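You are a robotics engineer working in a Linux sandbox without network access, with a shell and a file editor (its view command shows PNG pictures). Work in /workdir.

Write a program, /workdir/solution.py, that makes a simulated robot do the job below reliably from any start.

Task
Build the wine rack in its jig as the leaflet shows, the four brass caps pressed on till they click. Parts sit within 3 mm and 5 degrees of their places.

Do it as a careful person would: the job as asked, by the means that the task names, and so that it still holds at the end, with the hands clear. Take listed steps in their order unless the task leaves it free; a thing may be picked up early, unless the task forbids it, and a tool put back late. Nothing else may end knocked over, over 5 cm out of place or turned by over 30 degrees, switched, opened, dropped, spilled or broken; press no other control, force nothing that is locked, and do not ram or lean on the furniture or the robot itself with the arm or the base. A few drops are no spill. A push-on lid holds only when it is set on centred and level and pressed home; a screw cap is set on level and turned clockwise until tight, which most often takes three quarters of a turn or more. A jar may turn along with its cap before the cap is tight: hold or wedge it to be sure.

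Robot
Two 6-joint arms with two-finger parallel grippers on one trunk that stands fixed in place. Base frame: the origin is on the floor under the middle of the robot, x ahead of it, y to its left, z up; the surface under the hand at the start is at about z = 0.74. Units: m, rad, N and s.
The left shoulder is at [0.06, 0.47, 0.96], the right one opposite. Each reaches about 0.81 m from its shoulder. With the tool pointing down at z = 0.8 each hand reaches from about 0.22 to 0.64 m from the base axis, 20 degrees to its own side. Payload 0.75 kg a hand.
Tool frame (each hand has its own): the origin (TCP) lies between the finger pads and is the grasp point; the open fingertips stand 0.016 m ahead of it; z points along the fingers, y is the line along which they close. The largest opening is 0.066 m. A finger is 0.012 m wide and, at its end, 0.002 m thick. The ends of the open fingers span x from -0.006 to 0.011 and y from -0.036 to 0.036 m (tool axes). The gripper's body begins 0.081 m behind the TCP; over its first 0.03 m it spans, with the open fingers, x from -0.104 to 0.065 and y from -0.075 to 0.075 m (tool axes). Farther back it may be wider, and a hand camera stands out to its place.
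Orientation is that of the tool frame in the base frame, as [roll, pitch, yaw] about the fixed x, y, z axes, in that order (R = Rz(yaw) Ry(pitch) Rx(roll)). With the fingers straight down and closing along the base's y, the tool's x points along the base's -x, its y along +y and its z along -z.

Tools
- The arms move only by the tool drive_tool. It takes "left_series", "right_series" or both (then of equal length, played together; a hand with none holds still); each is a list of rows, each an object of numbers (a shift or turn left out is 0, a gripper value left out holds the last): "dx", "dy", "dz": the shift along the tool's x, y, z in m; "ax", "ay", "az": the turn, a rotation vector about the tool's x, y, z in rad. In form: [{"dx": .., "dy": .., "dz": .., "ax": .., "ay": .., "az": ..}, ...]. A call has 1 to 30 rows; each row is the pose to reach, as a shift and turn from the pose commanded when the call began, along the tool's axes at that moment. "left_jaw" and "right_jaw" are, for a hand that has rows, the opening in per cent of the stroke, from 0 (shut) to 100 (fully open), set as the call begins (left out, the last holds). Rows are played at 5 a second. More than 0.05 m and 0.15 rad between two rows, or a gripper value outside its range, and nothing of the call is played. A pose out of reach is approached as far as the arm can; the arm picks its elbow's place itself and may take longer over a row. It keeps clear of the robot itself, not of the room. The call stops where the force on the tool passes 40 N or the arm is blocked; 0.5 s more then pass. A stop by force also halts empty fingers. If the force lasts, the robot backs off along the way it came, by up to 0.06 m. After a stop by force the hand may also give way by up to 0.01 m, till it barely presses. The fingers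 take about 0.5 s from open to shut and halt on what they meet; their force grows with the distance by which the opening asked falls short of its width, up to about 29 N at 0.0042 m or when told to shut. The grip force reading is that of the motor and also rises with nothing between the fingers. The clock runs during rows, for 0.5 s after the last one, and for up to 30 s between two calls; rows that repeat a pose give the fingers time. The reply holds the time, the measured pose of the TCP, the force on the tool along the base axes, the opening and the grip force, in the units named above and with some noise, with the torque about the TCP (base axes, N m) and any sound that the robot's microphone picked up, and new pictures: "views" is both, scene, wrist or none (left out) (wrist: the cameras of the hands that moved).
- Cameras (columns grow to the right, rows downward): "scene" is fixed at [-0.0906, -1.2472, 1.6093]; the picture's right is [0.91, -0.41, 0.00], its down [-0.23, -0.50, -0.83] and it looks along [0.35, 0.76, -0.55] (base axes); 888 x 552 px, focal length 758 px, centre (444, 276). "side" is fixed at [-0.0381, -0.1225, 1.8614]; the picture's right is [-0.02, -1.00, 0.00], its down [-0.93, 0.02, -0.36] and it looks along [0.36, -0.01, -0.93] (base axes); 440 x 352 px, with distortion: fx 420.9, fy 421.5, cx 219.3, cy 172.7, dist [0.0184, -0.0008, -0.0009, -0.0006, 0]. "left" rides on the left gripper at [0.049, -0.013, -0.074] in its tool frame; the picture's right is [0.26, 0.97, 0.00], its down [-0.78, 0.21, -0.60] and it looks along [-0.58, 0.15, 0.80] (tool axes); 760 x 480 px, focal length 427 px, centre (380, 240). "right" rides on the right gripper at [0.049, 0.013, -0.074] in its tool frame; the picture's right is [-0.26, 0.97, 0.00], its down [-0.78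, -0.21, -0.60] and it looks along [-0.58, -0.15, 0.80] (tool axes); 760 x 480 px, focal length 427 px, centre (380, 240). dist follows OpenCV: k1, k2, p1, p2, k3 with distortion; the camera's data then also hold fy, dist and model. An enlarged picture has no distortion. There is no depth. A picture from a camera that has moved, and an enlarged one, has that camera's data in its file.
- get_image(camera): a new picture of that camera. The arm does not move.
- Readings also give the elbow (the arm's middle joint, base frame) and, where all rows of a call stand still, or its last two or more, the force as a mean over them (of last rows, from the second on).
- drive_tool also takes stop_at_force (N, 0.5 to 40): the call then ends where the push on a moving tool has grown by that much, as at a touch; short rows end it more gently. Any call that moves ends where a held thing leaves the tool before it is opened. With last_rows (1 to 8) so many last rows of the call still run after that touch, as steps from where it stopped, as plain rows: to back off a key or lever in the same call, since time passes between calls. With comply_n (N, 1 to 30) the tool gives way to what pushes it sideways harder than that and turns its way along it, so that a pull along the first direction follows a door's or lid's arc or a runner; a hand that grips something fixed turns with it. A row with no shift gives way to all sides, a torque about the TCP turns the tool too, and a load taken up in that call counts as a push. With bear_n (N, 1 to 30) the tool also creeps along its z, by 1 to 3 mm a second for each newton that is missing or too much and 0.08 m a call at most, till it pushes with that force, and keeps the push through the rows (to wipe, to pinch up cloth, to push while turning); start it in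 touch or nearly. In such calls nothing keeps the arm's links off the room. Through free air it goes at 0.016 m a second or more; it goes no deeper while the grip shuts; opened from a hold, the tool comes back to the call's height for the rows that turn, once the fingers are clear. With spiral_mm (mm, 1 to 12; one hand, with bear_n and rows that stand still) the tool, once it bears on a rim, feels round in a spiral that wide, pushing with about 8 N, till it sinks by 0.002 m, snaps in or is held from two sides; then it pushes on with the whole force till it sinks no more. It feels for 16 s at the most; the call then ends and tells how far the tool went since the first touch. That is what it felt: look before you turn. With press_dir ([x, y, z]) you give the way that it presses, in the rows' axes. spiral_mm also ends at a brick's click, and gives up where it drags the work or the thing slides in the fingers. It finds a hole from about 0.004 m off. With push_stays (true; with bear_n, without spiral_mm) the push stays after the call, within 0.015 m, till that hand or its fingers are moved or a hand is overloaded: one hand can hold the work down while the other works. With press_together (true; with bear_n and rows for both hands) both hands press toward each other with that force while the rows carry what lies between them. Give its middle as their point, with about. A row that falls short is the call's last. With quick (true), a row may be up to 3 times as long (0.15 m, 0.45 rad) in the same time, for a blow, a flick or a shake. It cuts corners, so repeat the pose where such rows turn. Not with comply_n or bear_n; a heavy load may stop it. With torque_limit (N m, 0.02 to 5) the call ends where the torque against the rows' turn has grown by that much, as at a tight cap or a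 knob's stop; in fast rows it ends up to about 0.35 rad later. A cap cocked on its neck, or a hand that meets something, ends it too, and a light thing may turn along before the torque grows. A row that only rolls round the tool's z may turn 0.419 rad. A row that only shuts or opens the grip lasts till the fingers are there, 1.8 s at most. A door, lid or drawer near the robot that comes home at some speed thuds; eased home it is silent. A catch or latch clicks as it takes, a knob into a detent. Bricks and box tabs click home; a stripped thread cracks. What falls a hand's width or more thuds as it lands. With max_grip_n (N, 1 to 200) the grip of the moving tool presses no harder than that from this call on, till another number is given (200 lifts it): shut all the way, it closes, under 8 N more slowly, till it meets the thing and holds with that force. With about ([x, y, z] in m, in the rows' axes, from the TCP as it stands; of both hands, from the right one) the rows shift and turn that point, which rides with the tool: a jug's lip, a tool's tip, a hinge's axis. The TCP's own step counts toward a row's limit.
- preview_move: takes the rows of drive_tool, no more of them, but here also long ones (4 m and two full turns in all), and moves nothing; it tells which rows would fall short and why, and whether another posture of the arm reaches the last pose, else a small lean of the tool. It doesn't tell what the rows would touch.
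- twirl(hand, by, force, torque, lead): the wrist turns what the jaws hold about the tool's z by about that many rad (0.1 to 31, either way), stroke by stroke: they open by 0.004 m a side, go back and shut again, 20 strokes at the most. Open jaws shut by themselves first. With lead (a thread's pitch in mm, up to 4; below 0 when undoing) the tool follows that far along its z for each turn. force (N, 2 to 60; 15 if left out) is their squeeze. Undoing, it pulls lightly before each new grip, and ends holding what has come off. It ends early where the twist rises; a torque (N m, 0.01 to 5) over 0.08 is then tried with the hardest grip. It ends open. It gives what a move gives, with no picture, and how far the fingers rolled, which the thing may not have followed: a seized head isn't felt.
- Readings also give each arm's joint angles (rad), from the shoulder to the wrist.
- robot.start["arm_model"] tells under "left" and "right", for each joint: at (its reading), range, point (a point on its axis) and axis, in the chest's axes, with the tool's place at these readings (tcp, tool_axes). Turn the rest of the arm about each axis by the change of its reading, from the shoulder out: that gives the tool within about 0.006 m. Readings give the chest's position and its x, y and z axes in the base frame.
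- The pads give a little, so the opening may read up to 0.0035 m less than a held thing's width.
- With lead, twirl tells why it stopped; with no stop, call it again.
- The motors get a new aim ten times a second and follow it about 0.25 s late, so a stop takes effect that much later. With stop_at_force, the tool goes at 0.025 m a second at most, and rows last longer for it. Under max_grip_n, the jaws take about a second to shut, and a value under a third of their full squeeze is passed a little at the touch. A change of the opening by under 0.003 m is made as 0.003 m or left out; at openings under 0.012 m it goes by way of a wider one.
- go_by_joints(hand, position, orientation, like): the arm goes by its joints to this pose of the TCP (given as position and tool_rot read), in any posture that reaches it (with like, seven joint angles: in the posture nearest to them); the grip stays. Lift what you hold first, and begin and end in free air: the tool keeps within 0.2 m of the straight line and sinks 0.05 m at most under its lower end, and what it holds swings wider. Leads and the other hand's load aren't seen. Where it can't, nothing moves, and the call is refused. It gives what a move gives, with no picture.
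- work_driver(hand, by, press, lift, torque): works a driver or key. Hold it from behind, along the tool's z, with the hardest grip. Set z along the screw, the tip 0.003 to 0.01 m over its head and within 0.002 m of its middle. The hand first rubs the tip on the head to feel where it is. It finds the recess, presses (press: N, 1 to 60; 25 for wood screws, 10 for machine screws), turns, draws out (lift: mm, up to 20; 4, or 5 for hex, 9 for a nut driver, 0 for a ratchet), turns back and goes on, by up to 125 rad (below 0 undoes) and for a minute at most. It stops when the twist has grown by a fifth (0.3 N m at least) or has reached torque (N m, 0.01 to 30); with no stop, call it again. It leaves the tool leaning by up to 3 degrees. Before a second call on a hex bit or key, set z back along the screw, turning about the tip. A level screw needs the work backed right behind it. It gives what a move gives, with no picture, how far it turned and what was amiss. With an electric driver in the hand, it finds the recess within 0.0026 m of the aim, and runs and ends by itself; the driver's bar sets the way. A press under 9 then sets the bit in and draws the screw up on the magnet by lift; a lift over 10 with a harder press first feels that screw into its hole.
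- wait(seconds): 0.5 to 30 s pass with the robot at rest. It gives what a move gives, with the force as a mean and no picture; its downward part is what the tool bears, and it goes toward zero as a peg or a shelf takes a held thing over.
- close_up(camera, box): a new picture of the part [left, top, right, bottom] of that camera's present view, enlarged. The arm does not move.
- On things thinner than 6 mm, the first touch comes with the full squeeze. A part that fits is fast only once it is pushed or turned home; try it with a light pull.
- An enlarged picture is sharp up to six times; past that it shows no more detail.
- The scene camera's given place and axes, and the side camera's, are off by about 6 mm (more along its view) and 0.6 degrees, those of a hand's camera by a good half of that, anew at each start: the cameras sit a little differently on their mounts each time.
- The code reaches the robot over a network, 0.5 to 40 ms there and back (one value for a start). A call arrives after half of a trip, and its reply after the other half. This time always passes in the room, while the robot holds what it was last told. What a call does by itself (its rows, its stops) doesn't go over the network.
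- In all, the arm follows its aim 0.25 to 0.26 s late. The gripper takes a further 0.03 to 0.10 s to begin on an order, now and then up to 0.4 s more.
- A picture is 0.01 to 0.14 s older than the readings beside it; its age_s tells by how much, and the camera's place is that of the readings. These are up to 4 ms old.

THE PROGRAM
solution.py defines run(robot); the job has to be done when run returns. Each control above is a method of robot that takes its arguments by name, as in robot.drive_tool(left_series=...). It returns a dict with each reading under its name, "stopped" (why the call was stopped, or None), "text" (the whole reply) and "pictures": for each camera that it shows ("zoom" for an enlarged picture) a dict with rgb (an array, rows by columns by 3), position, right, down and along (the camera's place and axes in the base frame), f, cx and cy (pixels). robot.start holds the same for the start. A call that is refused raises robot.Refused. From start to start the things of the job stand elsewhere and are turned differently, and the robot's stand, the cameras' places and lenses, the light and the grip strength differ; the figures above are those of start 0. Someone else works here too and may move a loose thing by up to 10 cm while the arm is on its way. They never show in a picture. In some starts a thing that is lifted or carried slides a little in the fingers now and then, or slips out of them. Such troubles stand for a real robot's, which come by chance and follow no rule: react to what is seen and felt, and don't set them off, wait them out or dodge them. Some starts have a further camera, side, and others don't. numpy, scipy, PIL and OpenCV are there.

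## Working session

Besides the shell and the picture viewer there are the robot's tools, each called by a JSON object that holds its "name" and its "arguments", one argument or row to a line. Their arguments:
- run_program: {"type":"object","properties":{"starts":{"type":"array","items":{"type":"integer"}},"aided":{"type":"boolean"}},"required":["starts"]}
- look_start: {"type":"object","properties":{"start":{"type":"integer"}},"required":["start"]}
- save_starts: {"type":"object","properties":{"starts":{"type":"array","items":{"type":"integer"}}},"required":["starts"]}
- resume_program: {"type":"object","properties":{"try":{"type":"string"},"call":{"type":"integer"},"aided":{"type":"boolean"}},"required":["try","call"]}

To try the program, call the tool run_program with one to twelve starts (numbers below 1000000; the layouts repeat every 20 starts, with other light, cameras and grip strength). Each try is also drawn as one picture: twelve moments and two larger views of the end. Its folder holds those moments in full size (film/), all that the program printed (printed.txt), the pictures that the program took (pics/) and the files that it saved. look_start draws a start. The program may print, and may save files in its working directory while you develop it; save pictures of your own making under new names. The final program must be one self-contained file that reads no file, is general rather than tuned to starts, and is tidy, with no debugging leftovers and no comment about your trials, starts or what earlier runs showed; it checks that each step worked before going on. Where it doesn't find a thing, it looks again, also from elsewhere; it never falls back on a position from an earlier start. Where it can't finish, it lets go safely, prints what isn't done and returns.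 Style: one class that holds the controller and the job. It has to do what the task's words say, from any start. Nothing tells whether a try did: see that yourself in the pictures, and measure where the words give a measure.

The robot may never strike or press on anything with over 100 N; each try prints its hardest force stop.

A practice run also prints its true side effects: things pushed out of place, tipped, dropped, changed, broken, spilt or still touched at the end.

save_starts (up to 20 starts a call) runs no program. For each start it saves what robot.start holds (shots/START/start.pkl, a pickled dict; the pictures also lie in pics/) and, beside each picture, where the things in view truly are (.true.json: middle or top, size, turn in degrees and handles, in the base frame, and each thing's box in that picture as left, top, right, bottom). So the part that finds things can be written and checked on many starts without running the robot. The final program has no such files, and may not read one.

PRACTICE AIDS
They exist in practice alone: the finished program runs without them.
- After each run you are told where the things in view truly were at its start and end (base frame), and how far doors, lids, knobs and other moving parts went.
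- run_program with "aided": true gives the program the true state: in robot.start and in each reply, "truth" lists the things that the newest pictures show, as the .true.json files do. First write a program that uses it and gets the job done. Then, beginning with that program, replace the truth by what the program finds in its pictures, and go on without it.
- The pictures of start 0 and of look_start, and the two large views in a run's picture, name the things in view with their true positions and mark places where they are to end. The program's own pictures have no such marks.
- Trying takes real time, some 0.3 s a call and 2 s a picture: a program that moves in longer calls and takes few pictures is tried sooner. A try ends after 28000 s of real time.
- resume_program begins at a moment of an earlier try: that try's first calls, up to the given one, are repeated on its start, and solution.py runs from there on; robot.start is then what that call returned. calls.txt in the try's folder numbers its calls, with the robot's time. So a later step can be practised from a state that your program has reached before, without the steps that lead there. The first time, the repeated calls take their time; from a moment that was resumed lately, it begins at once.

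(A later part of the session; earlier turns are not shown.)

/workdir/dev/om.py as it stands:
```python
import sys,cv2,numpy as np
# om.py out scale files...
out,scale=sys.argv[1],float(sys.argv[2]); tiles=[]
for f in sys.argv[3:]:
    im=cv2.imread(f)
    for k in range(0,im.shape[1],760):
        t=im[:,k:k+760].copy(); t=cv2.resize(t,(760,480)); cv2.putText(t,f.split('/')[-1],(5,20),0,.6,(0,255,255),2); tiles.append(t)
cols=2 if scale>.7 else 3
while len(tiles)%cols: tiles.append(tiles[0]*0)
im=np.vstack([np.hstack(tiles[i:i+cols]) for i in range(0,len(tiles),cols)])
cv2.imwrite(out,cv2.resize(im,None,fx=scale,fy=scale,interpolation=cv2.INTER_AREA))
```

{"name": "run_program", "arguments": {
  "starts": [0,1,3,4,5,11,12,13,14,15,16,17]
}}

```text
start 0: the program ran to its end; ended at 1405 s after 786 calls; force stops 0; side effects: none; picture: runs/019_start0/film.png
truly, at the start (base frame, m): oak rail middle [0.27, 0.169, 0.749], turned -92.0 degrees; oak rail middle [0.338, -0.46, 0.749], turned -91.0 degrees; oak cross bar middle [0.435, -0.45, 0.749], turned -92.0 degrees; oak cross bar middle [0.394, 0.183, 0.749], turned -93.0 degrees; dark cross bar middle [0.487, 0.136, 0.749], turned -91.0 degrees; dark key bar middle [0.6, -0.488, 0.749], turned 95.0 degrees; oak rail middle [0.33, 0.168, 0.749], turned -98.0 degrees; oak rail middle [0.273, -0.402, 0.749], turned -86.0 degrees; oak cross bar middle [0.388, -0.428, 0.749], turned -90.0 degrees; oak cross bar middle [0.442, 0.164, 0.749], turned -91.0 degrees; dark cross bar middle [0.494, -0.43, 0.749], turned -84.0 degrees; dark key bar middle [0.536, 0.136, 0.749], turned -92.0 degrees; oak post middle [0.598, 0.04, 0.819], turned 90.0 degrees; oak post middle [0.598, -0.01, 0.819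], turned 90.0 degrees; oak post middle [0.598, -0.06, 0.819], turned 90.0 degrees; oak post middle [0.598, -0.11, 0.819], turned 90.0 degrees
truly, at the end (base frame, m): oak rail middle [0.312, -0.135, 0.881], turned -90.0 degrees; oak rail middle [0.52, -0.135, 0.881], turned 90.0 degrees; oak cross bar middle [0.415, -0.239, 0.758], turned 0.0 degrees; oak cross bar middle [0.416, -0.031, 0.881], turned 180.0 degrees; dark cross bar middle [0.416, -0.135, 0.881], turned 0.0 degrees; dark key bar middle [0.415, -0.135, 0.758], turned -90.0 degrees; oak rail middle [0.311, -0.135, 0.758], turned 90.0 degrees; oak rail middle [0.519, -0.135, 0.758], turned 90.0 degrees; oak cross bar middle [0.416, -0.239, 0.881], turned 180.0 degrees; oak cross bar middle [0.416, -0.031, 0.758], turned 0.0 degrees; dark cross bar middle [0.415, -0.135, 0.758], turned 0.0 degrees; dark key bar middle [0.416, -0.135, 0.881], turned -90.0 degrees; oak post middle [0.312, -0.031, 0.824], turned 14.0 degrees; oak post middle [0.312, -0.239, 0.824], turned 30.0 degrees; oak post middle [0.519, -0.239, 0.824], turned 15.0 degrees; oak post middle [0.52, -0.031, 0.824], turned 92.0 degrees
built 20

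start 1: the program ran to its end; ended at 696 s after 346 calls; force stops 0; side effects: none; picture: runs/019_start1/film.png
truly, at the start (base frame, m): oak rail middle [0.315, 0.161, 0.749], turned -94.0 degrees; oak rail middle [0.397, -0.435, 0.749], turned -88.0 degrees; oak cross bar middle [0.484, -0.424, 0.749], turned -88.0 degrees; oak cross bar middle [0.432, 0.197, 0.749], turned -92.0 degrees; dark cross bar middle [0.548, 0.226, 0.749], turned -83.0 degrees; dark key bar middle [0.649, -0.436, 0.749], turned -79.0 degrees; oak rail middle [0.376, 0.181, 0.749], turned -83.0 degrees; oak rail middle [0.315, -0.416, 0.749], turned -96.0 degrees; oak cross bar middle [0.438, -0.384, 0.749], turned -90.0 degrees; oak cross bar middle [0.488, 0.202, 0.749], turned -88.0 degrees; dark cross bar middle [0.554, -0.359, 0.749], turned -102.0 degrees; dark key bar middle [0.6, 0.213, 0.749], turned -91.0 degrees; oak post middle [0.648, 0.09, 0.819], turned 90.0 degrees; oak post middle [0.648, 0.04, 0.819], turned 90.0 degrees; oak post middle [0.648, -0.01, 0.819], turned 90.0 degrees; oak post middle [0.648, -0.06, 0.819], turned 90.0 degrees
truly, at the end (base frame, m): oak rail middle [0.315, 0.161, 0.749], turned -94.0 degrees; oak rail middle [0.397, -0.435, 0.749], turned -88.0 degrees; oak cross bar middle [0.466, -0.189, 0.758], turned 180.0 degrees; oak cross bar middle [0.432, 0.197, 0.749], turned -92.0 degrees; dark cross bar middle [0.548, 0.226, 0.749], turned -83.0 degrees; dark key bar middle [0.465, -0.085, 0.758], turned 90.0 degrees; oak rail middle [0.361, -0.085, 0.758], turned 90.0 degrees; oak rail middle [0.569, -0.085, 0.758], turned 90.0 degrees; oak cross bar middle [0.438, -0.384, 0.749], turned -90.0 degrees;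 oak cross bar middle [0.465, 0.019, 0.758], turned 0.0 degrees; dark cross bar middle [0.465, -0.085, 0.758], turned 180.0 degrees; dark key bar middle [0.6, 0.213, 0.749], turned -91.0 degrees; oak post middle [0.648, 0.09, 0.819], turned 90.0 degrees; oak post middle [0.362, 0.019, 0.824], turned -15.0 degrees; oak post middle [0.362, -0.189, 0.824], turned 35.0 degrees; oak post middle [0.648, -0.06, 0.819], turned 90.0 degrees
built 8

start 3: the program ran to its end; ended at 1378 s after 761 calls; force stops 0; side effects: none; picture: runs/019_start3/film.png
truly, at the start (base frame, m): oak rail middle [0.332, 0.234, 0.749], turned -83.0 degrees; oak rail middle [0.378, -0.421, 0.749], turned -91.0 degrees; oak cross bar middle [0.481, -0.357, 0.749], turned -87.0 degrees; oak cross bar middle [0.448, 0.225, 0.749], turned -88.0 degrees; dark cross bar middle [0.544, 0.228, 0.749], turned -90.0 degrees; dark key bar middle [0.589, -0.411, 0.749], turned -90.0 degrees; oak rail middle [0.391, 0.217, 0.749], turned -87.0 degrees; oak rail middle [0.314, -0.398, 0.749], turned -94.0 degrees; oak cross bar middle [0.43, -0.36, 0.749], turned -86.0 degrees; oak cross bar middle [0.49, 0.199, 0.749], turned -89.0 degrees; dark cross bar middle [0.536, -0.403, 0.749], turned -89.0 degrees; dark key bar middle [0.639, 0.243, 0.749], turned -103.0 degrees; oak post middle [0.648, 0.09, 0.819], turned 90.0 degrees; oak post middle [0.648, 0.04, 0.819], turned 90.0 degrees; oak post middle [0.648, -0.01, 0.819], turned 90.0 degrees; oak post middle [0.648, -0.06, 0.819], turned 90.0 degrees
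truly, at the end (base frame, m): oak rail middle [0.361, -0.086, 0.881], turned 90.0 degrees; oak rail middle [0.569, -0.086, 0.881], turned -90.0 degrees; oak cross bar middle [0.465, -0.189, 0.758], turned 180.0 degrees; oak cross bar middle [0.465, 0.019, 0.881], turned 0.0 degrees; dark cross bar middle [0.465, -0.086, 0.881], turned 0.0 degrees; dark key bar middle [0.465, -0.085, 0.881], turned -90.0 degrees; oak rail middle [0.361, -0.085, 0.758], turned 90.0 degrees; oak rail middle [0.569, -0.085, 0.758], turned 90.0 degrees; oak cross bar middle [0.465, -0.19, 0.881], turned 180.0 degrees; oak cross bar middle [0.466, 0.019, 0.758], turned 0.0 degrees; dark cross bar middle [0.465, -0.086, 0.758], turned 0.0 degrees; dark key bar middle [0.465, -0.085, 0.758], turned 90.0 degrees; oak post middle [0.361, 0.018, 0.824], turned -30.0 degrees; oak post middle [0.569, 0.018, 0.824], turned 79.0 degrees; oak post middle [0.361, -0.189, 0.824], turned 31.0 degrees; oak post middle [0.569, -0.189, 0.824], turned 0.0 degrees
built 20

start 4: the program ran to its end; ended at 1188 s after 597 calls; force stops 0; side effects: none; picture: runs/019_start4/film.png
truly, at the start (base frame, m): oak rail middle [0.332, 0.237, 0.749], turned -96.0 degrees; oak rail middle [0.346, -0.399, 0.749], turned -89.0 degrees; oak cross bar middle [0.498, -0.364, 0.749], turned -89.0 degrees; oak cross bar middle [0.436, 0.207, 0.749], turned -95.0 degrees; dark cross bar middle [0.543, 0.242, 0.749], turned -89.0 degrees; dark key bar middle [0.596, -0.406, 0.749], turned -88.0 degrees; oak rail middle [0.385, 0.239, 0.749], turned -90.0 degrees; oak rail middle [0.292, -0.433, 0.749], turned 86.0 degrees; oak cross bar middle [0.418, -0.365, 0.749], turned -78.0 degrees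; oak cross bar middle [0.495, 0.207, 0.749], turned -90.0 degrees; dark cross bar middle [0.545, -0.395, 0.749], turned -91.0 degrees; dark key bar middle [0.599, 0.225, 0.749], turned -93.0 degrees; oak post middle [0.648, 0.09, 0.819], turned 90.0 degrees; oak post middle [0.648, 0.04, 0.819], turned 90.0 degrees; oak post middle [0.648, -0.01, 0.819], turned 90.0 degrees; oak post middle [0.648, -0.06, 0.819], turned 90.0 degrees
truly, at the end (base frame, m): oak rail middle [0.361, -0.085, 0.881], turned 90.0 degrees; oak rail middle [0.569, -0.085, 0.758], turned 90.0 degrees; oak cross bar middle [0.466, -0.189, 0.881], turned -180.0 degrees; oak cross bar middle [0.465, 0.019, 0.758], turned 0.0 degrees; dark cross bar middle [0.466, -0.085, 0.881], turned 0.0 degrees; dark key bar middle [0.465, -0.085, 0.758], turned -90.0 degrees; oak rail middle [0.361, -0.085, 0.758], turned 90.0 degrees; oak rail middle [0.57, -0.085, 0.881], turned -90.0 degrees; oak cross bar middle [0.465, -0.189, 0.758], turned -180.0 degrees; oak cross bar middle [0.465, 0.019, 0.881], turned 0.0 degrees; dark cross bar middle [0.465, -0.085, 0.758], turned 0.0 degrees; dark key bar middle [0.599, 0.225, 0.749], turned -93.0 degrees; oak post middle [0.361, 0.019, 0.824], turned -30.0 degrees; oak post middle [0.57, 0.019, 0.824], turned 30.0 degrees; oak post middle [0.362, -0.189, 0.824], turned -165.0 degrees; oak post middle [0.57, -0.189, 0.824], turned 45.0 degrees
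built 14

start 5: the program ran to its end; ended at 1328 s after 729 calls; force stops 0; side effects: none; picture: runs/019_start5/film.png
truly, at the start (base frame, m): oak rail middle [0.252, 0.118, 0.749], turned -88.0 degrees; oak rail middle [0.346, -0.53, 0.749], turned -86.0 degrees; oak cross bar middle [0.44, -0.436, 0.749], turned -84.0 degrees; oak cross bar middle [0.381, 0.148, 0.749], turned -87.0 degrees; dark cross bar middle [0.496, 0.171, 0.749], turned -89.0 degrees; dark key bar middle [0.551, -0.462, 0.749], turned -91.0 degrees; oak rail middle [0.311, 0.136, 0.749], turned -85.0 degrees; oak rail middle [0.265, -0.351, 0.749], turned 93.0 degrees; oak cross bar middle [0.388, -0.434, 0.749], turned -90.0 degrees; oak cross bar middle [0.44, 0.162, 0.749], turned -85.0 degrees; dark cross bar middle [0.504, -0.46, 0.749], turned -88.0 degrees; dark key bar middle [0.537, 0.149, 0.749], turned -90.0 degrees; oak post middle [0.598, 0.04, 0.819], turned 90.0 degrees; oak post middle [0.598, -0.01, 0.819], turned 90.0 degrees; oak post middle [0.598, -0.06, 0.819], turned 90.0 degrees; oak post middle [0.598, -0.11, 0.819], turned 90.0 degrees
truly, at the end (base frame, m): oak rail middle [0.311, -0.135, 0.881], turned -90.0 degrees; oak rail middle [0.52, -0.135, 0.881], turned -90.0 degrees; oak cross bar middle [0.415, -0.239, 0.758], turned 180.0 degrees; oak cross bar middle [0.415, -0.031, 0.758], turned 0.0 degrees; dark cross bar middle [0.416, -0.135, 0.881], turned 180.0 degrees; dark key bar middle [0.415, -0.135, 0.758], turned 90.0 degrees; oak rail middle [0.311, -0.135, 0.758], turned 90.0 degrees; oak rail middle [0.519, -0.135, 0.758], turned -90.0 degrees; oak cross bar middle [0.416, -0.239, 0.881], turned 180.0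 degrees; oak cross bar middle [0.416, -0.031, 0.881], turned 0.0 degrees; dark cross bar middle [0.415, -0.135, 0.758], turned 180.0 degrees; dark key bar middle [0.416, -0.135, 0.881], turned -90.0 degrees; oak post middle [0.311, -0.031, 0.824], turned 14.0 degrees; oak post middle [0.311, -0.239, 0.824], turned 30.0 degrees; oak post middle [0.52, -0.239, 0.824], turned 16.0 degrees; oak post middle [0.52, -0.031, 0.824], turned 91.0 degrees
built 19

start 11: the program ran to its end; ended at 1087 s after 539 calls; force stops 0; side effects: none; picture: runs/019_start11/film.png
truly, at the start (base frame, m): oak rail middle [0.295, 0.184, 0.749], turned -90.0 degrees; oak rail middle [0.382, -0.518, 0.749], turned -96.0 degrees; oak cross bar middle [0.478, -0.352, 0.749], turned -92.0 degrees; oak cross bar middle [0.437, 0.205, 0.749], turned -96.0 degrees; dark cross bar middle [0.552, 0.242, 0.749], turned -85.0 degrees; dark key bar middle [0.616, -0.405, 0.749], turned -89.0 degrees; oak rail middle [0.37, 0.206, 0.749], turned -83.0 degrees; oak rail middle [0.308, -0.337, 0.749], turned -90.0 degrees; oak cross bar middle [0.433, -0.394, 0.749], turned -89.0 degrees; oak cross bar middle [0.492, 0.214, 0.749], turned -91.0 degrees; dark cross bar middle [0.54, -0.413, 0.749], turned -87.0 degrees; dark key bar middle [0.599, 0.2, 0.749], turned -90.0 degrees; oak post middle [0.648, 0.09, 0.819], turned 90.0 degrees; oak post middle [0.648, 0.04, 0.819], turned 90.0 degrees; oak post middle [0.648, -0.01, 0.819], turned 90.0 degrees; oak post middle [0.648, -0.06, 0.819], turned 90.0 degrees
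truly, at the end (base frame, m): oak rail middle [0.361, -0.085, 0.881], turned 90.0 degrees; oak rail middle [0.569, -0.085, 0.881], turned -90.0 degrees; oak cross bar middle [0.466, -0.189, 0.758], turned 180.0 degrees; oak cross bar middle [0.464, 0.019, 0.881], turned 0.0 degrees; dark cross bar middle [0.552, 0.242, 0.749], turned -85.0 degrees; dark key bar middle [0.465, -0.085, 0.758], turned -90.0 degrees; oak rail middle [0.361, -0.085, 0.758], turned 90.0 degrees; oak rail middle [0.569, -0.085, 0.758], turned 90.0 degrees; oak cross bar middle [0.465, -0.189, 0.881], turned 180.0 degrees; oak cross bar middle [0.464, 0.019, 0.758], turned 0.0 degrees; dark cross bar middle [0.465, -0.085, 0.758], turned 0.0 degrees; dark key bar middle [0.599, 0.2, 0.749], turned -90.0 degrees; oak post middle [0.36, 0.019, 0.824], turned -30.0 degrees; oak post middle [0.568, 0.019, 0.824], turned 75.0 degrees; oak post middle [0.361, -0.189, 0.824], turned -165.0 degrees; oak post middle [0.57, -0.189, 0.824], turned 120.0 degrees
built 14

start 12: the program ran to its end; ended at 1115 s after 546 calls; force stops 0; side effects: none; picture: runs/019_start12/film.png
truly, at the start (base frame, m): oak rail middle [0.303, -0.078, 0.749], turned 83.0 degrees; oak rail middle [0.394, -0.388, 0.749], turned -94.0 degrees; oak cross bar middle [0.501, -0.401, 0.749], turned -96.0 degrees; oak cross bar middle [0.31, 0.227, 0.749], turned -96.0 degrees; dark cross bar middle [0.551, 0.239, 0.749], turned -90.0 degrees; dark key bar middle [0.6, -0.386, 0.749], turned -90.0 degrees; oak rail middle [0.44, 0.225, 0.749], turned -88.0 degrees; oak rail middle [0.345, -0.383, 0.749], turned -87.0 degrees; oak cross bar middle [0.448, -0.363, 0.749], turned -90.0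 degrees; oak cross bar middle [0.496, 0.194, 0.749], turned -85.0 degrees; dark cross bar middle [0.561, -0.353, 0.749], turned -91.0 degrees; dark key bar middle [0.591, 0.246, 0.749], turned -89.0 degrees; oak post middle [0.648, 0.09, 0.819], turned 90.0 degrees; oak post middle [0.648, 0.04, 0.819], turned 90.0 degrees; oak post middle [0.648, -0.01, 0.819], turned 90.0 degrees; oak post middle [0.648, -0.06, 0.819], turned 90.0 degrees
truly, at the end (base frame, m): oak rail middle [0.362, -0.085, 0.758], turned 90.0 degrees; oak rail middle [0.57, -0.084, 0.881], turned -90.0 degrees; oak cross bar middle [0.466, -0.189, 0.758], turned -180.0 degrees; oak cross bar middle [0.466, 0.019, 0.881], turned -180.0 degrees; dark cross bar middle [0.551, 0.239, 0.749], turned -90.0 degrees; dark key bar middle [0.466, -0.085, 0.758], turned -90.0 degrees; oak rail middle [0.362, -0.085, 0.881], turned -90.0 degrees; oak rail middle [0.57, -0.084, 0.758], turned 90.0 degrees; oak cross bar middle [0.466, -0.189, 0.881], turned -180.0 degrees; oak cross bar middle [0.466, 0.019, 0.758], turned 0.0 degrees; dark cross bar middle [0.466, -0.085, 0.758], turned -180.0 degrees; dark key bar middle [0.591, 0.246, 0.749], turned -89.0 degrees; oak post middle [0.362, 0.018, 0.824], turned 0.0 degrees; oak post middle [0.57, 0.02, 0.824], turned 30.0 degrees; oak post middle [0.362, -0.189, 0.824], turned 46.0 degrees; oak post middle [0.57, -0.188, 0.824], turned 45.0 degrees
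built 14

start 13: the program ran to its end; ended at 965 s after 481 calls; force stops 0; side effects: wine low middle3 is still touched; picture: runs/019_start13/film.png
truly, at the start (base frame, m): oak rail middle [0.325, 0.256, 0.749], turned -100.0 degrees; oak rail middle [0.345, -0.373, 0.749], turned -100.0 degrees; oak cross bar middle [0.482, -0.375, 0.749], turned -91.0 degrees; oak cross bar middle [0.447, 0.204, 0.749], turned -93.0 degrees; dark cross bar middle [0.535, 0.218, 0.749], turned -92.0 degrees; dark key bar middle [0.597, -0.404, 0.749], turned -96.0 degrees; oak rail middle [0.396, 0.23, 0.749], turned -91.0 degrees; oak rail middle [0.287, -0.327, 0.749], turned -90.0 degrees; oak cross bar middle [0.425, -0.388, 0.749], turned -95.0 degrees; oak cross bar middle [0.492, 0.214, 0.749], turned -91.0 degrees; dark cross bar middle [0.54, -0.422, 0.749], turned -93.0 degrees; dark key bar middle [0.585, 0.191, 0.749], turned -90.0 degrees; oak post middle [0.648, 0.09, 0.819], turned 90.0 degrees; oak post middle [0.648, 0.04, 0.819], turned 90.0 degrees; oak post middle [0.648, -0.01, 0.819], turned 90.0 degrees; oak post middle [0.648, -0.06, 0.819], turned 90.0 degrees
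truly, at the end (base frame, m): oak rail middle [0.362, -0.086, 0.881], turned 90.0 degrees; oak rail middle [0.569, -0.085, 0.758], turned 90.0 degrees; oak cross bar middle [0.466, -0.189, 0.758], turned -180.0 degrees; oak cross bar middle [0.466, 0.018, 0.881], turned 0.0 degrees; dark cross bar middle [0.534, 0.217, 0.774], turned -93.0 degrees; dark key bar middle [0.466, -0.085, 0.758], turned -90.0 degrees; oak rail middle [0.361, -0.085, 0.758], turned 90.0 degrees; oak rail middle [0.57, -0.085, 0.881], turned 90.0 degrees; oak cross bar middle [0.465, -0.189, 0.881], turned -180.0 degrees; oak cross bar middle [0.465, 0.019, 0.758], turned 0.0 degrees; dark cross bar middle [0.465, -0.085, 0.758], turned 0.0 degrees; dark key bar middle [0.585, 0.191, 0.749], turned -90.0 degrees; oak post middle [0.362, 0.018, 0.824], turned -30.0 degrees; oak post middle [0.57, 0.019, 0.824], turned 75.0 degrees; oak post middle [0.362, -0.19, 0.824], turned 31.0 degrees; oak post middle [0.57, -0.189, 0.824], turned 45.0 degrees
built 14

start 14: the program ran to its end; ended at 1247 s after 694 calls; force stops 4, the hardest at 40 N; side effects: none; picture: runs/019_start14/film.png
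truly, at the start (base frame, m): oak rail middle [0.328, 0.329, 0.749], turned -95.0 degrees; oak rail middle [0.398, -0.305, 0.749], turned -88.0 degrees; oak cross bar middle [0.489, -0.266, 0.749], turned -93.0 degrees; oak cross bar middle [0.426, 0.335, 0.749], turned -90.0 degrees; dark cross bar middle [0.557, 0.292, 0.749], turned -89.0 degrees; dark key bar middle [0.6, -0.286, 0.749], turned -90.0 degrees; oak rail middle [0.379, 0.338, 0.749], turned -93.0 degrees; oak rail middle [0.318, -0.241, 0.749], turned 89.0 degrees; oak cross bar middle [0.442, -0.293, 0.749], turned -88.0 degrees; oak cross bar middle [0.479, 0.306, 0.749], turned -97.0 degrees; dark cross bar middle [0.546, -0.33, 0.749], turned -85.0 degrees; dark key bar middle [0.6, 0.313, 0.749], turned -91.0 degrees; oak post middle [0.648, 0.19, 0.819], turned 90.0 degrees; oak post middle [0.648, 0.14, 0.819], turned 90.0 degrees; oak post middle [0.648, 0.09, 0.819], turned 90.0 degrees; oak post middle [0.648, 0.04, 0.819], turned 90.0 degrees
truly, at the end (base frame, m): oak rail middle [0.362, 0.015, 0.881], turned 90.0 degrees; oak rail middle [0.569, 0.015, 0.758], turned -90.0 degrees; oak cross bar middle [0.465, -0.089, 0.758], turned 0.0 degrees; oak cross bar middle [0.466, 0.119, 0.881], turned -180.0 degrees; dark cross bar middle [0.465, 0.015, 0.758], turned 0.0 degrees; dark key bar middle [0.466, 0.015, 0.881], turned -90.0 degrees; oak rail middle [0.57, 0.015, 0.881], turned -90.0 degrees; oak rail middle [0.361, 0.015, 0.758], turned -90.0 degrees; oak cross bar middle [0.466, -0.089, 0.881], turned -180.0 degrees; oak cross bar middle [0.466, 0.119, 0.758], turned 0.0 degrees; dark cross bar middle [0.466, 0.015, 0.881], turned -180.0 degrees; dark key bar middle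 [0.465, 0.015, 0.758], turned -90.0 degrees; oak post middle [0.362, -0.089, 0.824], turned 58.0 degrees; oak post middle [0.362, 0.118, 0.824], turned -15.0 degrees; oak post middle [0.57, 0.119, 0.824], turned 30.0 degrees; oak post middle [0.57, -0.089, 0.824], turned 45.0 degrees
built 20

start 15: the program ran to its end; ended at 1391 s after 788 calls; force stops 0; side effects: none; picture: runs/019_start15/film.png
truly, at the start (base frame, m): oak rail middle [0.32, 0.182, 0.749], turned -95.0 degrees; oak rail middle [0.385, -0.353, 0.749], turned 95.0 degrees; oak cross bar middle [0.492, -0.382, 0.749], turned -90.0 degrees; oak cross bar middle [0.671, 0.243, 0.749], turned -80.0 degrees; dark cross bar middle [0.534, 0.225, 0.749], turned -90.0 degrees; dark key bar middle [0.589, -0.374, 0.749], turned -89.0 degrees; oak rail middle [0.414, 0.194, 0.749], turned -80.0 degrees; oak rail middle [0.315, -0.326, 0.749], turned -82.0 degrees; oak cross bar middle [0.441, -0.42, 0.749], turned -91.0 degrees; oak cross bar middle [0.476, 0.2, 0.749], turned -91.0 degrees; dark cross bar middle [0.54, -0.409, 0.749], turned -91.0 degrees; dark key bar middle [0.601, 0.221, 0.749], turned -92.0 degrees; oak post middle [0.648, 0.09, 0.819], turned 90.0 degrees; oak post middle [0.648, 0.04, 0.819], turned 90.0 degrees; oak post middle [0.648, -0.01, 0.819], turned 90.0 degrees; oak post middle [0.648, -0.06, 0.819], turned 90.0 degrees
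truly, at the end (base frame, m): oak rail middle [0.361, -0.085, 0.881], turned 90.0 degrees; oak rail middle [0.57, -0.085, 0.881], turned 90.0 degrees; oak cross bar middle [0.465, -0.189, 0.758], turned 180.0 degrees; oak cross bar middle [0.466, 0.019, 0.758], turned 0.0 degrees; dark cross bar middle [0.465, -0.086, 0.881], turned 0.0 degrees; dark key bar middle [0.465, -0.085, 0.758], turned -90.0 degrees; oak rail middle [0.361, -0.085, 0.758], turned 90.0 degrees; oak rail middle [0.569, -0.085, 0.758], turned 90.0 degrees; oak cross bar middle [0.465, -0.19, 0.881], turned 180.0 degrees; oak cross bar middle [0.465, 0.019, 0.881], turned 0.0 degrees; dark cross bar middle [0.465, -0.085, 0.758], turned 0.0 degrees; dark key bar middle [0.465, -0.085, 0.881], turned -90.0 degrees; oak post middle [0.361, 0.019, 0.824], turned 15.0 degrees; oak post middle [0.57, 0.018, 0.824], turned 75.0 degrees; oak post middle [0.361, -0.189, 0.824], turned -163.0 degrees; oak post middle [0.569, -0.189, 0.824], turned 165.0 degrees
built 18

start 16: the program ran to its end; ended at 1544 s after 940 calls; force stops 8, the hardest at 40 N; side effects: none; picture: runs/019_start16/film.png
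truly, at the start (base frame, m): oak rail middle [0.305, 0.256, 0.749], turned -91.0 degrees; oak rail middle [0.387, -0.369, 0.749], turned 94.0 degrees; oak cross bar middle [0.485, -0.285, 0.749], turned -86.0 degrees; oak cross bar middle [0.444, 0.331, 0.749], turned -94.0 degrees; dark cross bar middle [0.544, 0.288, 0.749], turned -85.0 degrees; dark key bar middle [0.61, -0.314, 0.749], turned -95.0 degrees; oak rail middle [0.365, 0.324, 0.749], turned -98.0 degrees; oak rail middle [0.312, -0.27, 0.749], turned -94.0 degrees; oak cross bar middle [0.437, -0.257, 0.749], turned -89.0 degrees; oak cross bar middle [0.494, 0.325, 0.749], turned -90.0 degrees; dark cross bar middle [0.536, -0.262, 0.749], turned -87.0 degrees; dark key bar middle [0.6, 0.313, 0.749], turned -91.0 degrees; oak post middle [0.648, 0.19, 0.819], turned 90.0 degrees; oak post middle [0.648, 0.14, 0.819], turned 90.0 degrees; oak post middle [0.648, 0.09, 0.819], turned 90.0 degrees; oak post middle [0.648, 0.04, 0.819], turned 90.0 degrees
truly, at the end (base frame, m): oak rail middle [0.361, 0.015, 0.881], turned 90.0 degrees; oak rail middle [0.569, 0.015, 0.758], turned 90.0 degrees; oak cross bar middle [0.465, -0.089, 0.881], turned 0.0 degrees; oak cross bar middle [0.466, 0.119, 0.881], turned 0.0 degrees; dark cross bar middle [0.465, 0.015, 0.758], turned 0.0 degrees; dark key bar middle [0.465, 0.015, 0.758], turned -90.0 degrees; oak rail middle [0.569, 0.015, 0.881], turned -90.0 degrees; oak rail middle [0.361, 0.015, 0.758], turned 90.0 degrees; oak cross bar middle [0.465, -0.089, 0.758], turned 0.0 degrees; oak cross bar middle [0.466, 0.119, 0.758], turned 180.0 degrees; dark cross bar middle [0.465, 0.015, 0.881], turned 180.0 degrees; dark key bar middle [0.466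, 0.014, 0.881], turned -90.0 degrees; oak post middle [0.361, -0.089, 0.824], turned 60.0 degrees; oak post middle [0.362, 0.119, 0.824], turned -15.0 degrees; oak post middle [0.57, 0.119, 0.824], turned 30.0 degrees; oak post middle [0.569, -0.09, 0.824], turned 45.0 degrees
built 19

start 17: the program ran to its end; ended at 1174 s after 638 calls; force stops 0; side effects: wine button4 is still touched; picture: runs/019_start17/film.png
truly, at the start (base frame, m): oak rail middle [0.273, 0.322, 0.749], turned -99.0 degrees; oak rail middle [0.324, -0.266, 0.749], turned 95.0 degrees; oak cross bar middle [0.448, -0.304, 0.749], turned -89.0 degrees; oak cross bar middle [0.388, 0.29, 0.749], turned -84.0 degrees; dark cross bar middle [0.51, 0.286, 0.749], turned -90.0 degrees; dark key bar middle [0.54, -0.278, 0.749], turned -88.0 degrees; oak rail middle [0.334, 0.315, 0.749], turned -89.0 degrees; oak rail middle [0.265, -0.286, 0.749], turned 93.0 degrees; oak cross bar middle [0.39, -0.309, 0.749], turned -84.0 degrees; oak cross bar middle [0.467, 0.338, 0.749], turned 88.0 degrees; dark cross bar middle [0.498, -0.306, 0.749], turned -89.0 degrees; dark key bar middle [0.611, 0.352, 0.749], turned 104.0 degrees; oak post middle [0.598, 0.19, 0.819], turned 90.0 degrees; oak post middle [0.598, 0.14, 0.819], turned 90.0 degrees; oak post middle [0.598, 0.09, 0.819], turned 90.0 degrees; oak post middle [0.598, 0.04, 0.819], turned 90.0 degrees
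truly, at the end (base frame, m): oak rail middle [0.519, 0.015, 0.881], turned 90.0 degrees; oak rail middle [0.519, 0.015, 0.758], turned -90.0 degrees; oak cross bar middle [0.416, -0.089, 0.758], turned 180.0 degrees; oak cross bar middle [0.415, 0.119, 0.881], turned 180.0 degrees; dark cross bar middle [0.415, 0.015, 0.758], turned 0.0 degrees; dark key bar middle [0.415, 0.015, 0.881], turned -90.0 degrees; oak rail middle [0.311, 0.015, 0.881], turned 90.0 degrees; oak rail middle [0.311, 0.015, 0.758], turned -90.0 degrees; oak cross bar middle [0.416, -0.089, 0.881], turned 180.0 degrees; oak cross bar middle [0.414, 0.119, 0.758], turned 0.0 degrees; dark cross bar middle [0.415, 0.015, 0.881], turned 180.0 degrees; dark key bar middle [0.415, 0.015, 0.758], turned 90.0 degrees; oak post middle [0.311, 0.119, 0.824], turned -59.0 degrees; oak post middle [0.312, -0.089, 0.824], turned -31.0 degrees; oak post middle [0.518, 0.119, 0.824], turned 44.0 degrees; oak post middle [0.52, -0.089, 0.824], turned 74.0 degrees
built 17
```

```bash
cd /workdir/dev; for s in 1 4 11 12 13; do echo "== $s"; grep -E 'PLAN|False|LOSE|survey|STOP|HEARD|failed' ../runs/019_start$s/dbg.txt | tail -n 11 | cut -c1-200; done
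```

```text
== 1
327 660 PLAN 8 post right cost 0.6 tilt 48 roll 0 at [0.0,0.0,80.1] from [182.7,25.3,14.1] to [104.0,-104.0,18.0] 2.0s
335 673   settle False 4 [[0.9,0.9,6.3],[0.9,0.9,6.3]]
336 676  take False width 29.4
336 676 PLAN 8 post right cost 0.6 tilt 48 roll 0 at [0.0,0.0,80.1] from [182.7,25.2,14.1] to [104.0,-104.0,18.0] 2.5s
340 683   settle False 2 [[1.0,0.8,8.4],[1.0,0.8,8.4]]
341 686  take False width 29.4
341 686 PLAN 8 post right cost 0.6 tilt 48 roll 0 at [0.0,0.0,80.1] from [182.6,25.1,14.2] to [104.0,-104.0,18.0] 2.3s
345 693   settle False 2 [[0.3,1.7,9.1],[0.3,1.7,9.1]]
346 696  take False width 29.4
    raise RuntimeError('a step failed')
RuntimeError: a step failed
== 4
505 984 survey ['middle']
528 1037 survey ['middle']
528 1037 PLAN none
551 1090 survey ['middle']
551 1090 PLAN none
574 1140 survey ['middle']
574 1140 PLAN none
597 1188 survey ['middle']
597 1188 PLAN none
    raise RuntimeError('a step failed')
RuntimeError: a step failed
== 11
526 1040 PLAN 14 middle left cost 1.8 tilt -42 roll 0 at [68.0,-0.0,1.1] from [87.3,327.3,0.9] to [0.0,0.0,132.0] 0.7s
529 1056   obs False l 0.0mm 0.00d part [-0.0,0.0,-0.0] [0.0, 0.0, -0.0]  [sup 0.42 part 26/96 fill 0.01] [sup 0.42 part 26/97 fill 0.01] [sup 0.42 part 25/96 fill 0.01] 2.4s
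529 1056  LOSE middle [87.3,327.3,0.9]
529 1056  take False width 30.0
536 1074 survey []
536 1074 PLAN 14 middle left cost 1.8 tilt -42 roll 0 at [68.0,-0.0,1.1] from [87.3,327.4,0.9] to [0.0,0.0,132.0] 0.4s
539 1087   obs False l 0.0mm 0.00d part [-0.0,0.0,0.0] [0.0, 0.0, -0.0]  [sup 0.42 part 27/97 fill 0.00] [sup 0.42 part 29/105 fill 0.00] [sup 0.42 part 31/107 fill 0.00] 1.8s
539 1087  LOSE middle [87.3,327.4,0.9]
539 1087  take False width 30.0
    raise RuntimeError('a step failed')
RuntimeError: a step failed
== 12
533 1067 PLAN 14 middle left cost 2.1 tilt -42 roll 0 at [68.0,-0.0,1.1] from [85.8,324.4,0.9] to [0.0,0.0,132.0] 0.5s
536 1082   obs False l 0.0mm 0.00d part [0.0,0.0,0.0] [-0.0, 0.0, 0.0]  [sup 0.49 part 36/97 fill 0.06] [sup 0.49 part 36/96 fill 0.05] [sup 0.50 part 38/98 fill 0.06] [sup 0.50 part 38/97 fill 0.06] 
536 1082  LOSE middle [85.8,324.4,0.9]
536 1082  take False width 30.0
543 1101 survey []
543 1101 PLAN 14 middle left cost 2.1 tilt -42 roll 0 at [68.0,-0.0,1.1] from [85.9,324.5,1.0] to [0.0,0.0,132.0] 0.6s
546 1115   obs False l 0.0mm 0.00d part [-0.0,0.0,-0.0] [-0.0, -0.0, 0.0]  [sup 0.49 part 37/95 fill 0.07] [sup 0.49 part 37/94 fill 0.07] [sup 0.50 part 39/95 fill 0.07] [sup 0.49 part 39/96 fill 0.0
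546 1115  LOSE middle [85.9,324.5,1.0]
546 1115  take False width 30.0
    raise RuntimeError('a step failed')
RuntimeError: a step failed
== 13
461 902 PLAN 14 middle left cost 1.2 tilt -42 roll 0 at [52.0,-0.0,1.1] from [70.3,303.8,1.0] to [0.0,0.0,132.0] 0.6s
464 917   obs False l 0.0mm 0.00d part [0.0,0.0,0.0] [-0.0, 0.0, 0.0]  [sup 0.51 part 47/102 fill 0.09] [sup 0.51 part 45/102 fill 0.10] [sup 0.51 part 46/102 fill 0.09] [sup 0.51 part 46/102 fill 0.0
464 917  LOSE middle [70.3,303.8,1.0]
464 917  take False width 30.1
471 938 survey []
471 938 PLAN 14 middle left cost 1.2 tilt -42 roll 0 at [52.0,-0.0,1.1] from [70.3,303.7,0.9] to [0.0,0.0,132.0] 0.7s
479 960   obs False l 0.0mm 0.00d part [0.0,0.0,0.0] [0.0, 0.0, 0.0]  [sup 0.44 part 39/100 fill 0.09] 3.3s
479 960  take False width 18.9
481 966   obs False l 0.0mm 0.00d part [0.0,0.0,0.0] [0.0, 0.0, 0.0]  [sup 0.44 part 41/102 fill 0.06] 3.1s
    raise RuntimeError('a step failed')
RuntimeError: a step failed
```

```bash
cd /workdir/dev; for s in 5 15 16 17 14; do echo "== $s"; sed -n '/PLAN 16/,$p' ../runs/019_start$s/dbg.txt | grep -E 'PLAN|False|LOSE|survey|STOP|HEARD|failed' | uniq | head -n 22 | cut -c1-170; done; grep -E 'PLAN|False|LOSE|survey|STOP|HEARD|failed' ../runs/019_start4/dbg.txt | tail -n 18 | head -8| cut -c1-200
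```

```text
== 5
535 1041 PLAN 16 cap right cost 0.0 tilt 6 roll 0 at [-0.0,0.0,7.5] from [195.1,-313.0,-8.4] to [-104.0,-104.0,143.0] 2.3s
570 1099    HEARD snap
572 1102 PLAN 17 cap right cost 0.0 tilt 12 roll 0 at [-0.0,-0.0,7.9] from [205.5,-205.7,-8.2] to [-104.0,104.0,143.0] 1.3s
598 1144    HEARD snap
601 1146 PLAN 18 cap right cost 0.2 tilt 24 roll 0 at [0.0,0.0,8.6] from [201.2,-124.5,-8.3] to [104.0,-104.0,143.0] 0.9s
635 1200    HEARD snap
637 1202 PLAN 19 cap right cost 1.1 tilt -48 roll 0 at [0.0,0.0,9.1] from [187.3,-83.3,-8.7] to [104.0,104.0,143.0] 0.7s
649 1229   travel failed right [-0.76  0.33 -0.07  1.7   0.18 -3.06]
659 1240 PLAN 19 cap right cost 1.1 tilt -48 roll 0 at [0.0,0.0,9.1] from [188.4,-80.8,-8.6] to [104.0,104.0,143.0] 0.4s
667 1251   travel failed right [-0.76  0.34 -0.08  1.72  0.17 -3.07]
676 1262 PLAN 19 cap right cost 1.2 tilt -48 roll 0 at [0.0,0.0,9.1] from [189.2,-78.5,-8.8] to [104.0,104.0,143.0] 0.6s
686 1275   travel failed right [-0.75  0.33 -0.07  1.71  0.16 -3.06]
695 1286 PLAN 19 cap right cost 1.2 tilt -48 roll 0 at [0.0,0.0,9.1] from [190.8,-77.9,-8.7] to [104.0,104.0,143.0] 0.6s
703 1297   travel failed right [-0.41  0.38 -0.16  0.21  0.29 -0.7 ]
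712 1307 PLAN 19 cap right cost 1.2 tilt -48 roll 0 at [0.0,0.0,9.1] from [191.7,-76.9,-8.5] to [104.0,104.0,143.0] 0.4s
719 1316   travel failed right [-0.75  0.34 -0.09  1.73  0.17 -3.07]
    raise RuntimeError('a step failed')
RuntimeError: a step failed
== 15
541 1046 PLAN 16 cap right cost 0.0 tilt 12 roll 0 at [0.0,0.0,7.9] from [81.3,-170.8,-8.4] to [-104.0,-104.0,143.0] 2.1s
551 1072   travel failed right [-0.28  0.54 -0.34 -0.04 -0.3   0.5 ]
560 1082 PLAN 16 cap right cost 0.4 tilt 36 roll 0 at [-0.0,0.0,9.0] from [205.7,-163.4,-8.6] to [-104.0,-104.0,143.0] 2.6s
591 1128    HEARD snap
593 1130 PLAN 17 cap right cost 0.9 tilt 36 roll 0 at [-0.0,-0.0,9.0] from [178.4,-109.8,-8.4] to [-104.0,104.0,143.0] 1.6s
603 1151   travel failed right [-0.6   0.59 -0.55  0.16  0.12 -0.39]
613 1162 PLAN 17 cap right cost 1.1 tilt 36 roll 0 at [-0.0,-0.0,9.0] from [179.7,-110.5,-9.5] to [-104.0,104.0,143.0] 1.1s
623 1174   travel failed right [-0.6   0.59 -0.55  0.16  0.12 -0.38]
633 1186 PLAN 17 cap right cost 1.3 tilt 36 roll 0 at [-0.0,-0.0,9.0] from [179.7,-110.1,-10.3] to [-104.0,104.0,143.0] 1.4s
642 1198   travel failed right [-0.6   0.6  -0.57  0.16  0.13 -0.38]
652 1210 PLAN 17 cap right cost 0.2 tilt 18 roll 0 at [-0.0,0.0,8.3] from [81.8,-170.4,-10.0] to [-104.0,104.0,143.0] 1.1s
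685 1256    HEARD snap
687 1258 PLAN 18 cap right cost 1.2 tilt 36 roll 0 at [-0.0,-0.0,9.0] from [180.3,-110.4,-10.0] to [104.0,-104.0,143.0] 1.1s
700 1281   travel failed right [-0.05  0.48 -0.36  0.07 -0.11 -0.14]
709 1291 PLAN 18 cap right cost 1.3 tilt 36 roll 0 at [-0.0,-0.0,9.0] from [180.9,-109.5,-10.3] to [104.0,-104.0,143.0] 1.2s
719 1305   travel failed right [-0.05  0.49 -0.38  0.07 -0.1  -0.13]
729 1316 PLAN 18 cap right cost 1.3 tilt 36 roll 0 at [-0.0,-0.0,9.0] from [182.6,-109.8,-10.1] to [104.0,-104.0,143.0] 1.5s
739 1330   travel failed right [-0.05  0.5  -0.39  0.06 -0.09 -0.11]
749 1341 PLAN 18 cap right cost 1.5 tilt 36 roll 0 at [-0.0,-0.0,9.0] from [183.8,-110.1,-10.5] to [104.0,-104.0,143.0] 1.4s
759 1355   travel failed right [-0.05  0.5  -0.39  0.06 -0.09 -0.11]
769 1367 PLAN 18 cap right cost 1.5 tilt 36 roll 0 at [-0.0,-0.0,9.0] from [185.1,-109.8,-10.4] to [104.0,-104.0,143.0] 0.9s
779 1380   travel failed right [-0.05  0.51 -0.41  0.06 -0.09 -0.1 ]
== 16
720 1207 PLAN 16 cap right cost 0.0 tilt 12 roll 0 at [0.0,0.0,7.9] from [-84.4,-176.4,-8.3] to [-104.0,-104.0,143.0] 2.5s
762 1278    HEARD snap
764 1281 PLAN 17 cap left cost 0.0 tilt 18 roll 0 at [0.0,-0.0,8.3] from [179.9,364.7,-8.0] to [-104.0,104.0,143.0] 2.1s
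802 1347    HEARD snap
804 1350 PLAN 18 cap right cost 0.3 tilt 30 roll 0 at [0.0,0.0,8.8] from [198.8,-249.9,-8.3] to [104.0,-104.0,143.0] 0.7s
842 1414    HEARD snap
844 1417 PLAN 19 cap left cost 0.6 tilt -36 roll 0 at [-0.0,-0.0,9.0] from [-159.8,44.2,-9.1] to [104.0,104.0,143.0] 0.5s
854 1438   travel failed left [-0.74  0.31 -0.03  0.93  0.61 -3.16]
864 1448 PLAN 19 cap left cost 0.6 tilt -36 roll 0 at [-0.0,-0.0,9.0] from [-157.9,42.1,-8.5] to [104.0,104.0,143.0] 0.5s
874 1461   travel failed left [-0.69  0.37 -0.14  0.76  0.77 -2.79]
884 1473 PLAN 19 cap left cost 0.6 tilt -36 roll 0 at [-0.0,-0.0,9.0] from [-157.2,39.2,-8.4] to [104.0,104.0,143.0] 0.4s
891 1482   travel failed left [-0.75  0.33 -0.07  0.96  0.64 -3.18]
901 1493 PLAN 19 cap left cost 1.5 tilt -36 roll 0 at [-0.0,-0.0,9.0] from [-154.6,39.4,-8.8] to [104.0,104.0,143.0] 0.4s
909 1503   travel failed left [-0.62  0.4  -0.2   0.46  0.85 -2.3 ]
919 1513 PLAN 19 cap left cost 1.5 tilt 36 roll 0 at [0.0,-0.0,9.0] from [-153.8,38.3,-8.5] to [104.0,104.0,143.0] 0.4s
930 1533   travel failed left [-0.47  0.39 -0.19 -0.08  0.65 -1.36]
    raise RuntimeError('a step failed')
RuntimeError: a step failed
== 17
515 996 PLAN 16 cap right cost 0.0 tilt 12 roll 0 at [0.0,0.0,7.9] from [191.9,-315.8,-8.1] to [-104.0,-104.0,143.0] 2.6s
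547 1051    HEARD snap
549 1054 PLAN 17 cap right cost 0.2 tilt 30 roll 0 at [0.0,0.0,8.8] from [190.1,-138.3,-8.3] to [-104.0,104.0,143.0] 1.3s
557 1071   travel failed right [-0.62  0.24  0.09  0.18 -0.28 -0.3 ]
568 1082 PLAN 17 cap right cost 0.6 tilt 30 roll 0 at [0.0,0.0,8.8] from [191.1,-136.8,-10.3] to [-104.0,104.0,143.0] 1.6s
578 1096   travel failed right [-0.62  0.25  0.08  0.2  -0.28 -0.31]
588 1109  enter False [[0.3,0.0,-3.6],[0.3,0.0,-3.6]]
595 1118  enter False [[0.7,0.5,-3.6],[0.7,0.5,-3.6]]
602 1127  enter False [[0.8,0.2,-3.5],[0.8,0.2,-3.5]]
609 1136  enter False [[-0.1,-0.0,-3.4],[-0.1,-0.0,-3.4]]
616 1145  enter False [[-0.0,0.9,-3.3],[-0.0,0.9,-3.3]]
623 1154  enter False [[0.3,-0.4,-3.2],[0.3,-0.4,-3.2]]
630 1163  enter False [[-0.2,-0.0,-3.5],[-0.2,-0.0,-3.5]]
637 1173  enter False [[0.8,0.1,-3.4],[0.8,0.1,-3.4]]
    raise RuntimeError('a step failed')
RuntimeError: a step failed
== 14
545 1019 PLAN 16 cap right cost 0.0 tilt 12 roll 0 at [0.0,0.0,7.9] from [80.9,-185.1,-8.5] to [-104.0,-104.0,143.0] 3.0s
581 1072    HEARD snap
583 1074 PLAN 17 cap right cost 0.8 tilt 36 roll 0 at [0.0,0.0,9.0] from [189.6,-145.3,-8.1] to [-104.0,104.0,143.0] 1.2s
614 1122    HEARD snap
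616 1125 PLAN 18 cap right cost 0.3 tilt 30 roll 0 at [0.0,0.0,8.8] from [186.6,-191.0,-8.4] to [104.0,-104.0,143.0] 0.7s
652 1180    HEARD snap
654 1183 PLAN 19 cap left cost 0.2 tilt 30 roll 0 at [0.0,0.0,8.8] from [195.4,263.5,-8.2] to [104.0,104.0,143.0] 0.4s
690 1235    HEARD snap
488 949   travel failed right [ 0.28  0.05 -0.07 -0.7   0.    1.  ]
488 949   travel failed right [ 0.36  0.06 -0.24 -0.93  0.05  0.55]
488 949   travel failed right [ 0.17  0.06  0.07 -0.41  0.03  2.26]
488 949  watcher False [-52.6,-94.4,128.8] 2.6s
497 963   obs False l 0.0mm 0.00d part [0.0,-0.0,0.0] [-0.0, 0.0, 0.0]  [sup 0.62 part 40/95 fill 0.09] [sup 0.63 part 40/96 fill 0.09] [sup 0.61 part 39/93 fill 0.09] [sup 0.62 part 35/94 fill 0.09] 
497 963  LOSE middle [0.1,0.7,132.3]
497 963  release False [[0.1,0.7,0.1],[0.1,0.7,0.5]]
505 984 survey ['middle']
```

```bash
cd /workdir/runs; python ../dev/om.py ../dev/m1.png .9 019_start11/o0529.jpg 019_start12/o0536.jpg 019_start13/o0464.jpg 019_start13/o0479.jpg
```

```text
(no output)
```

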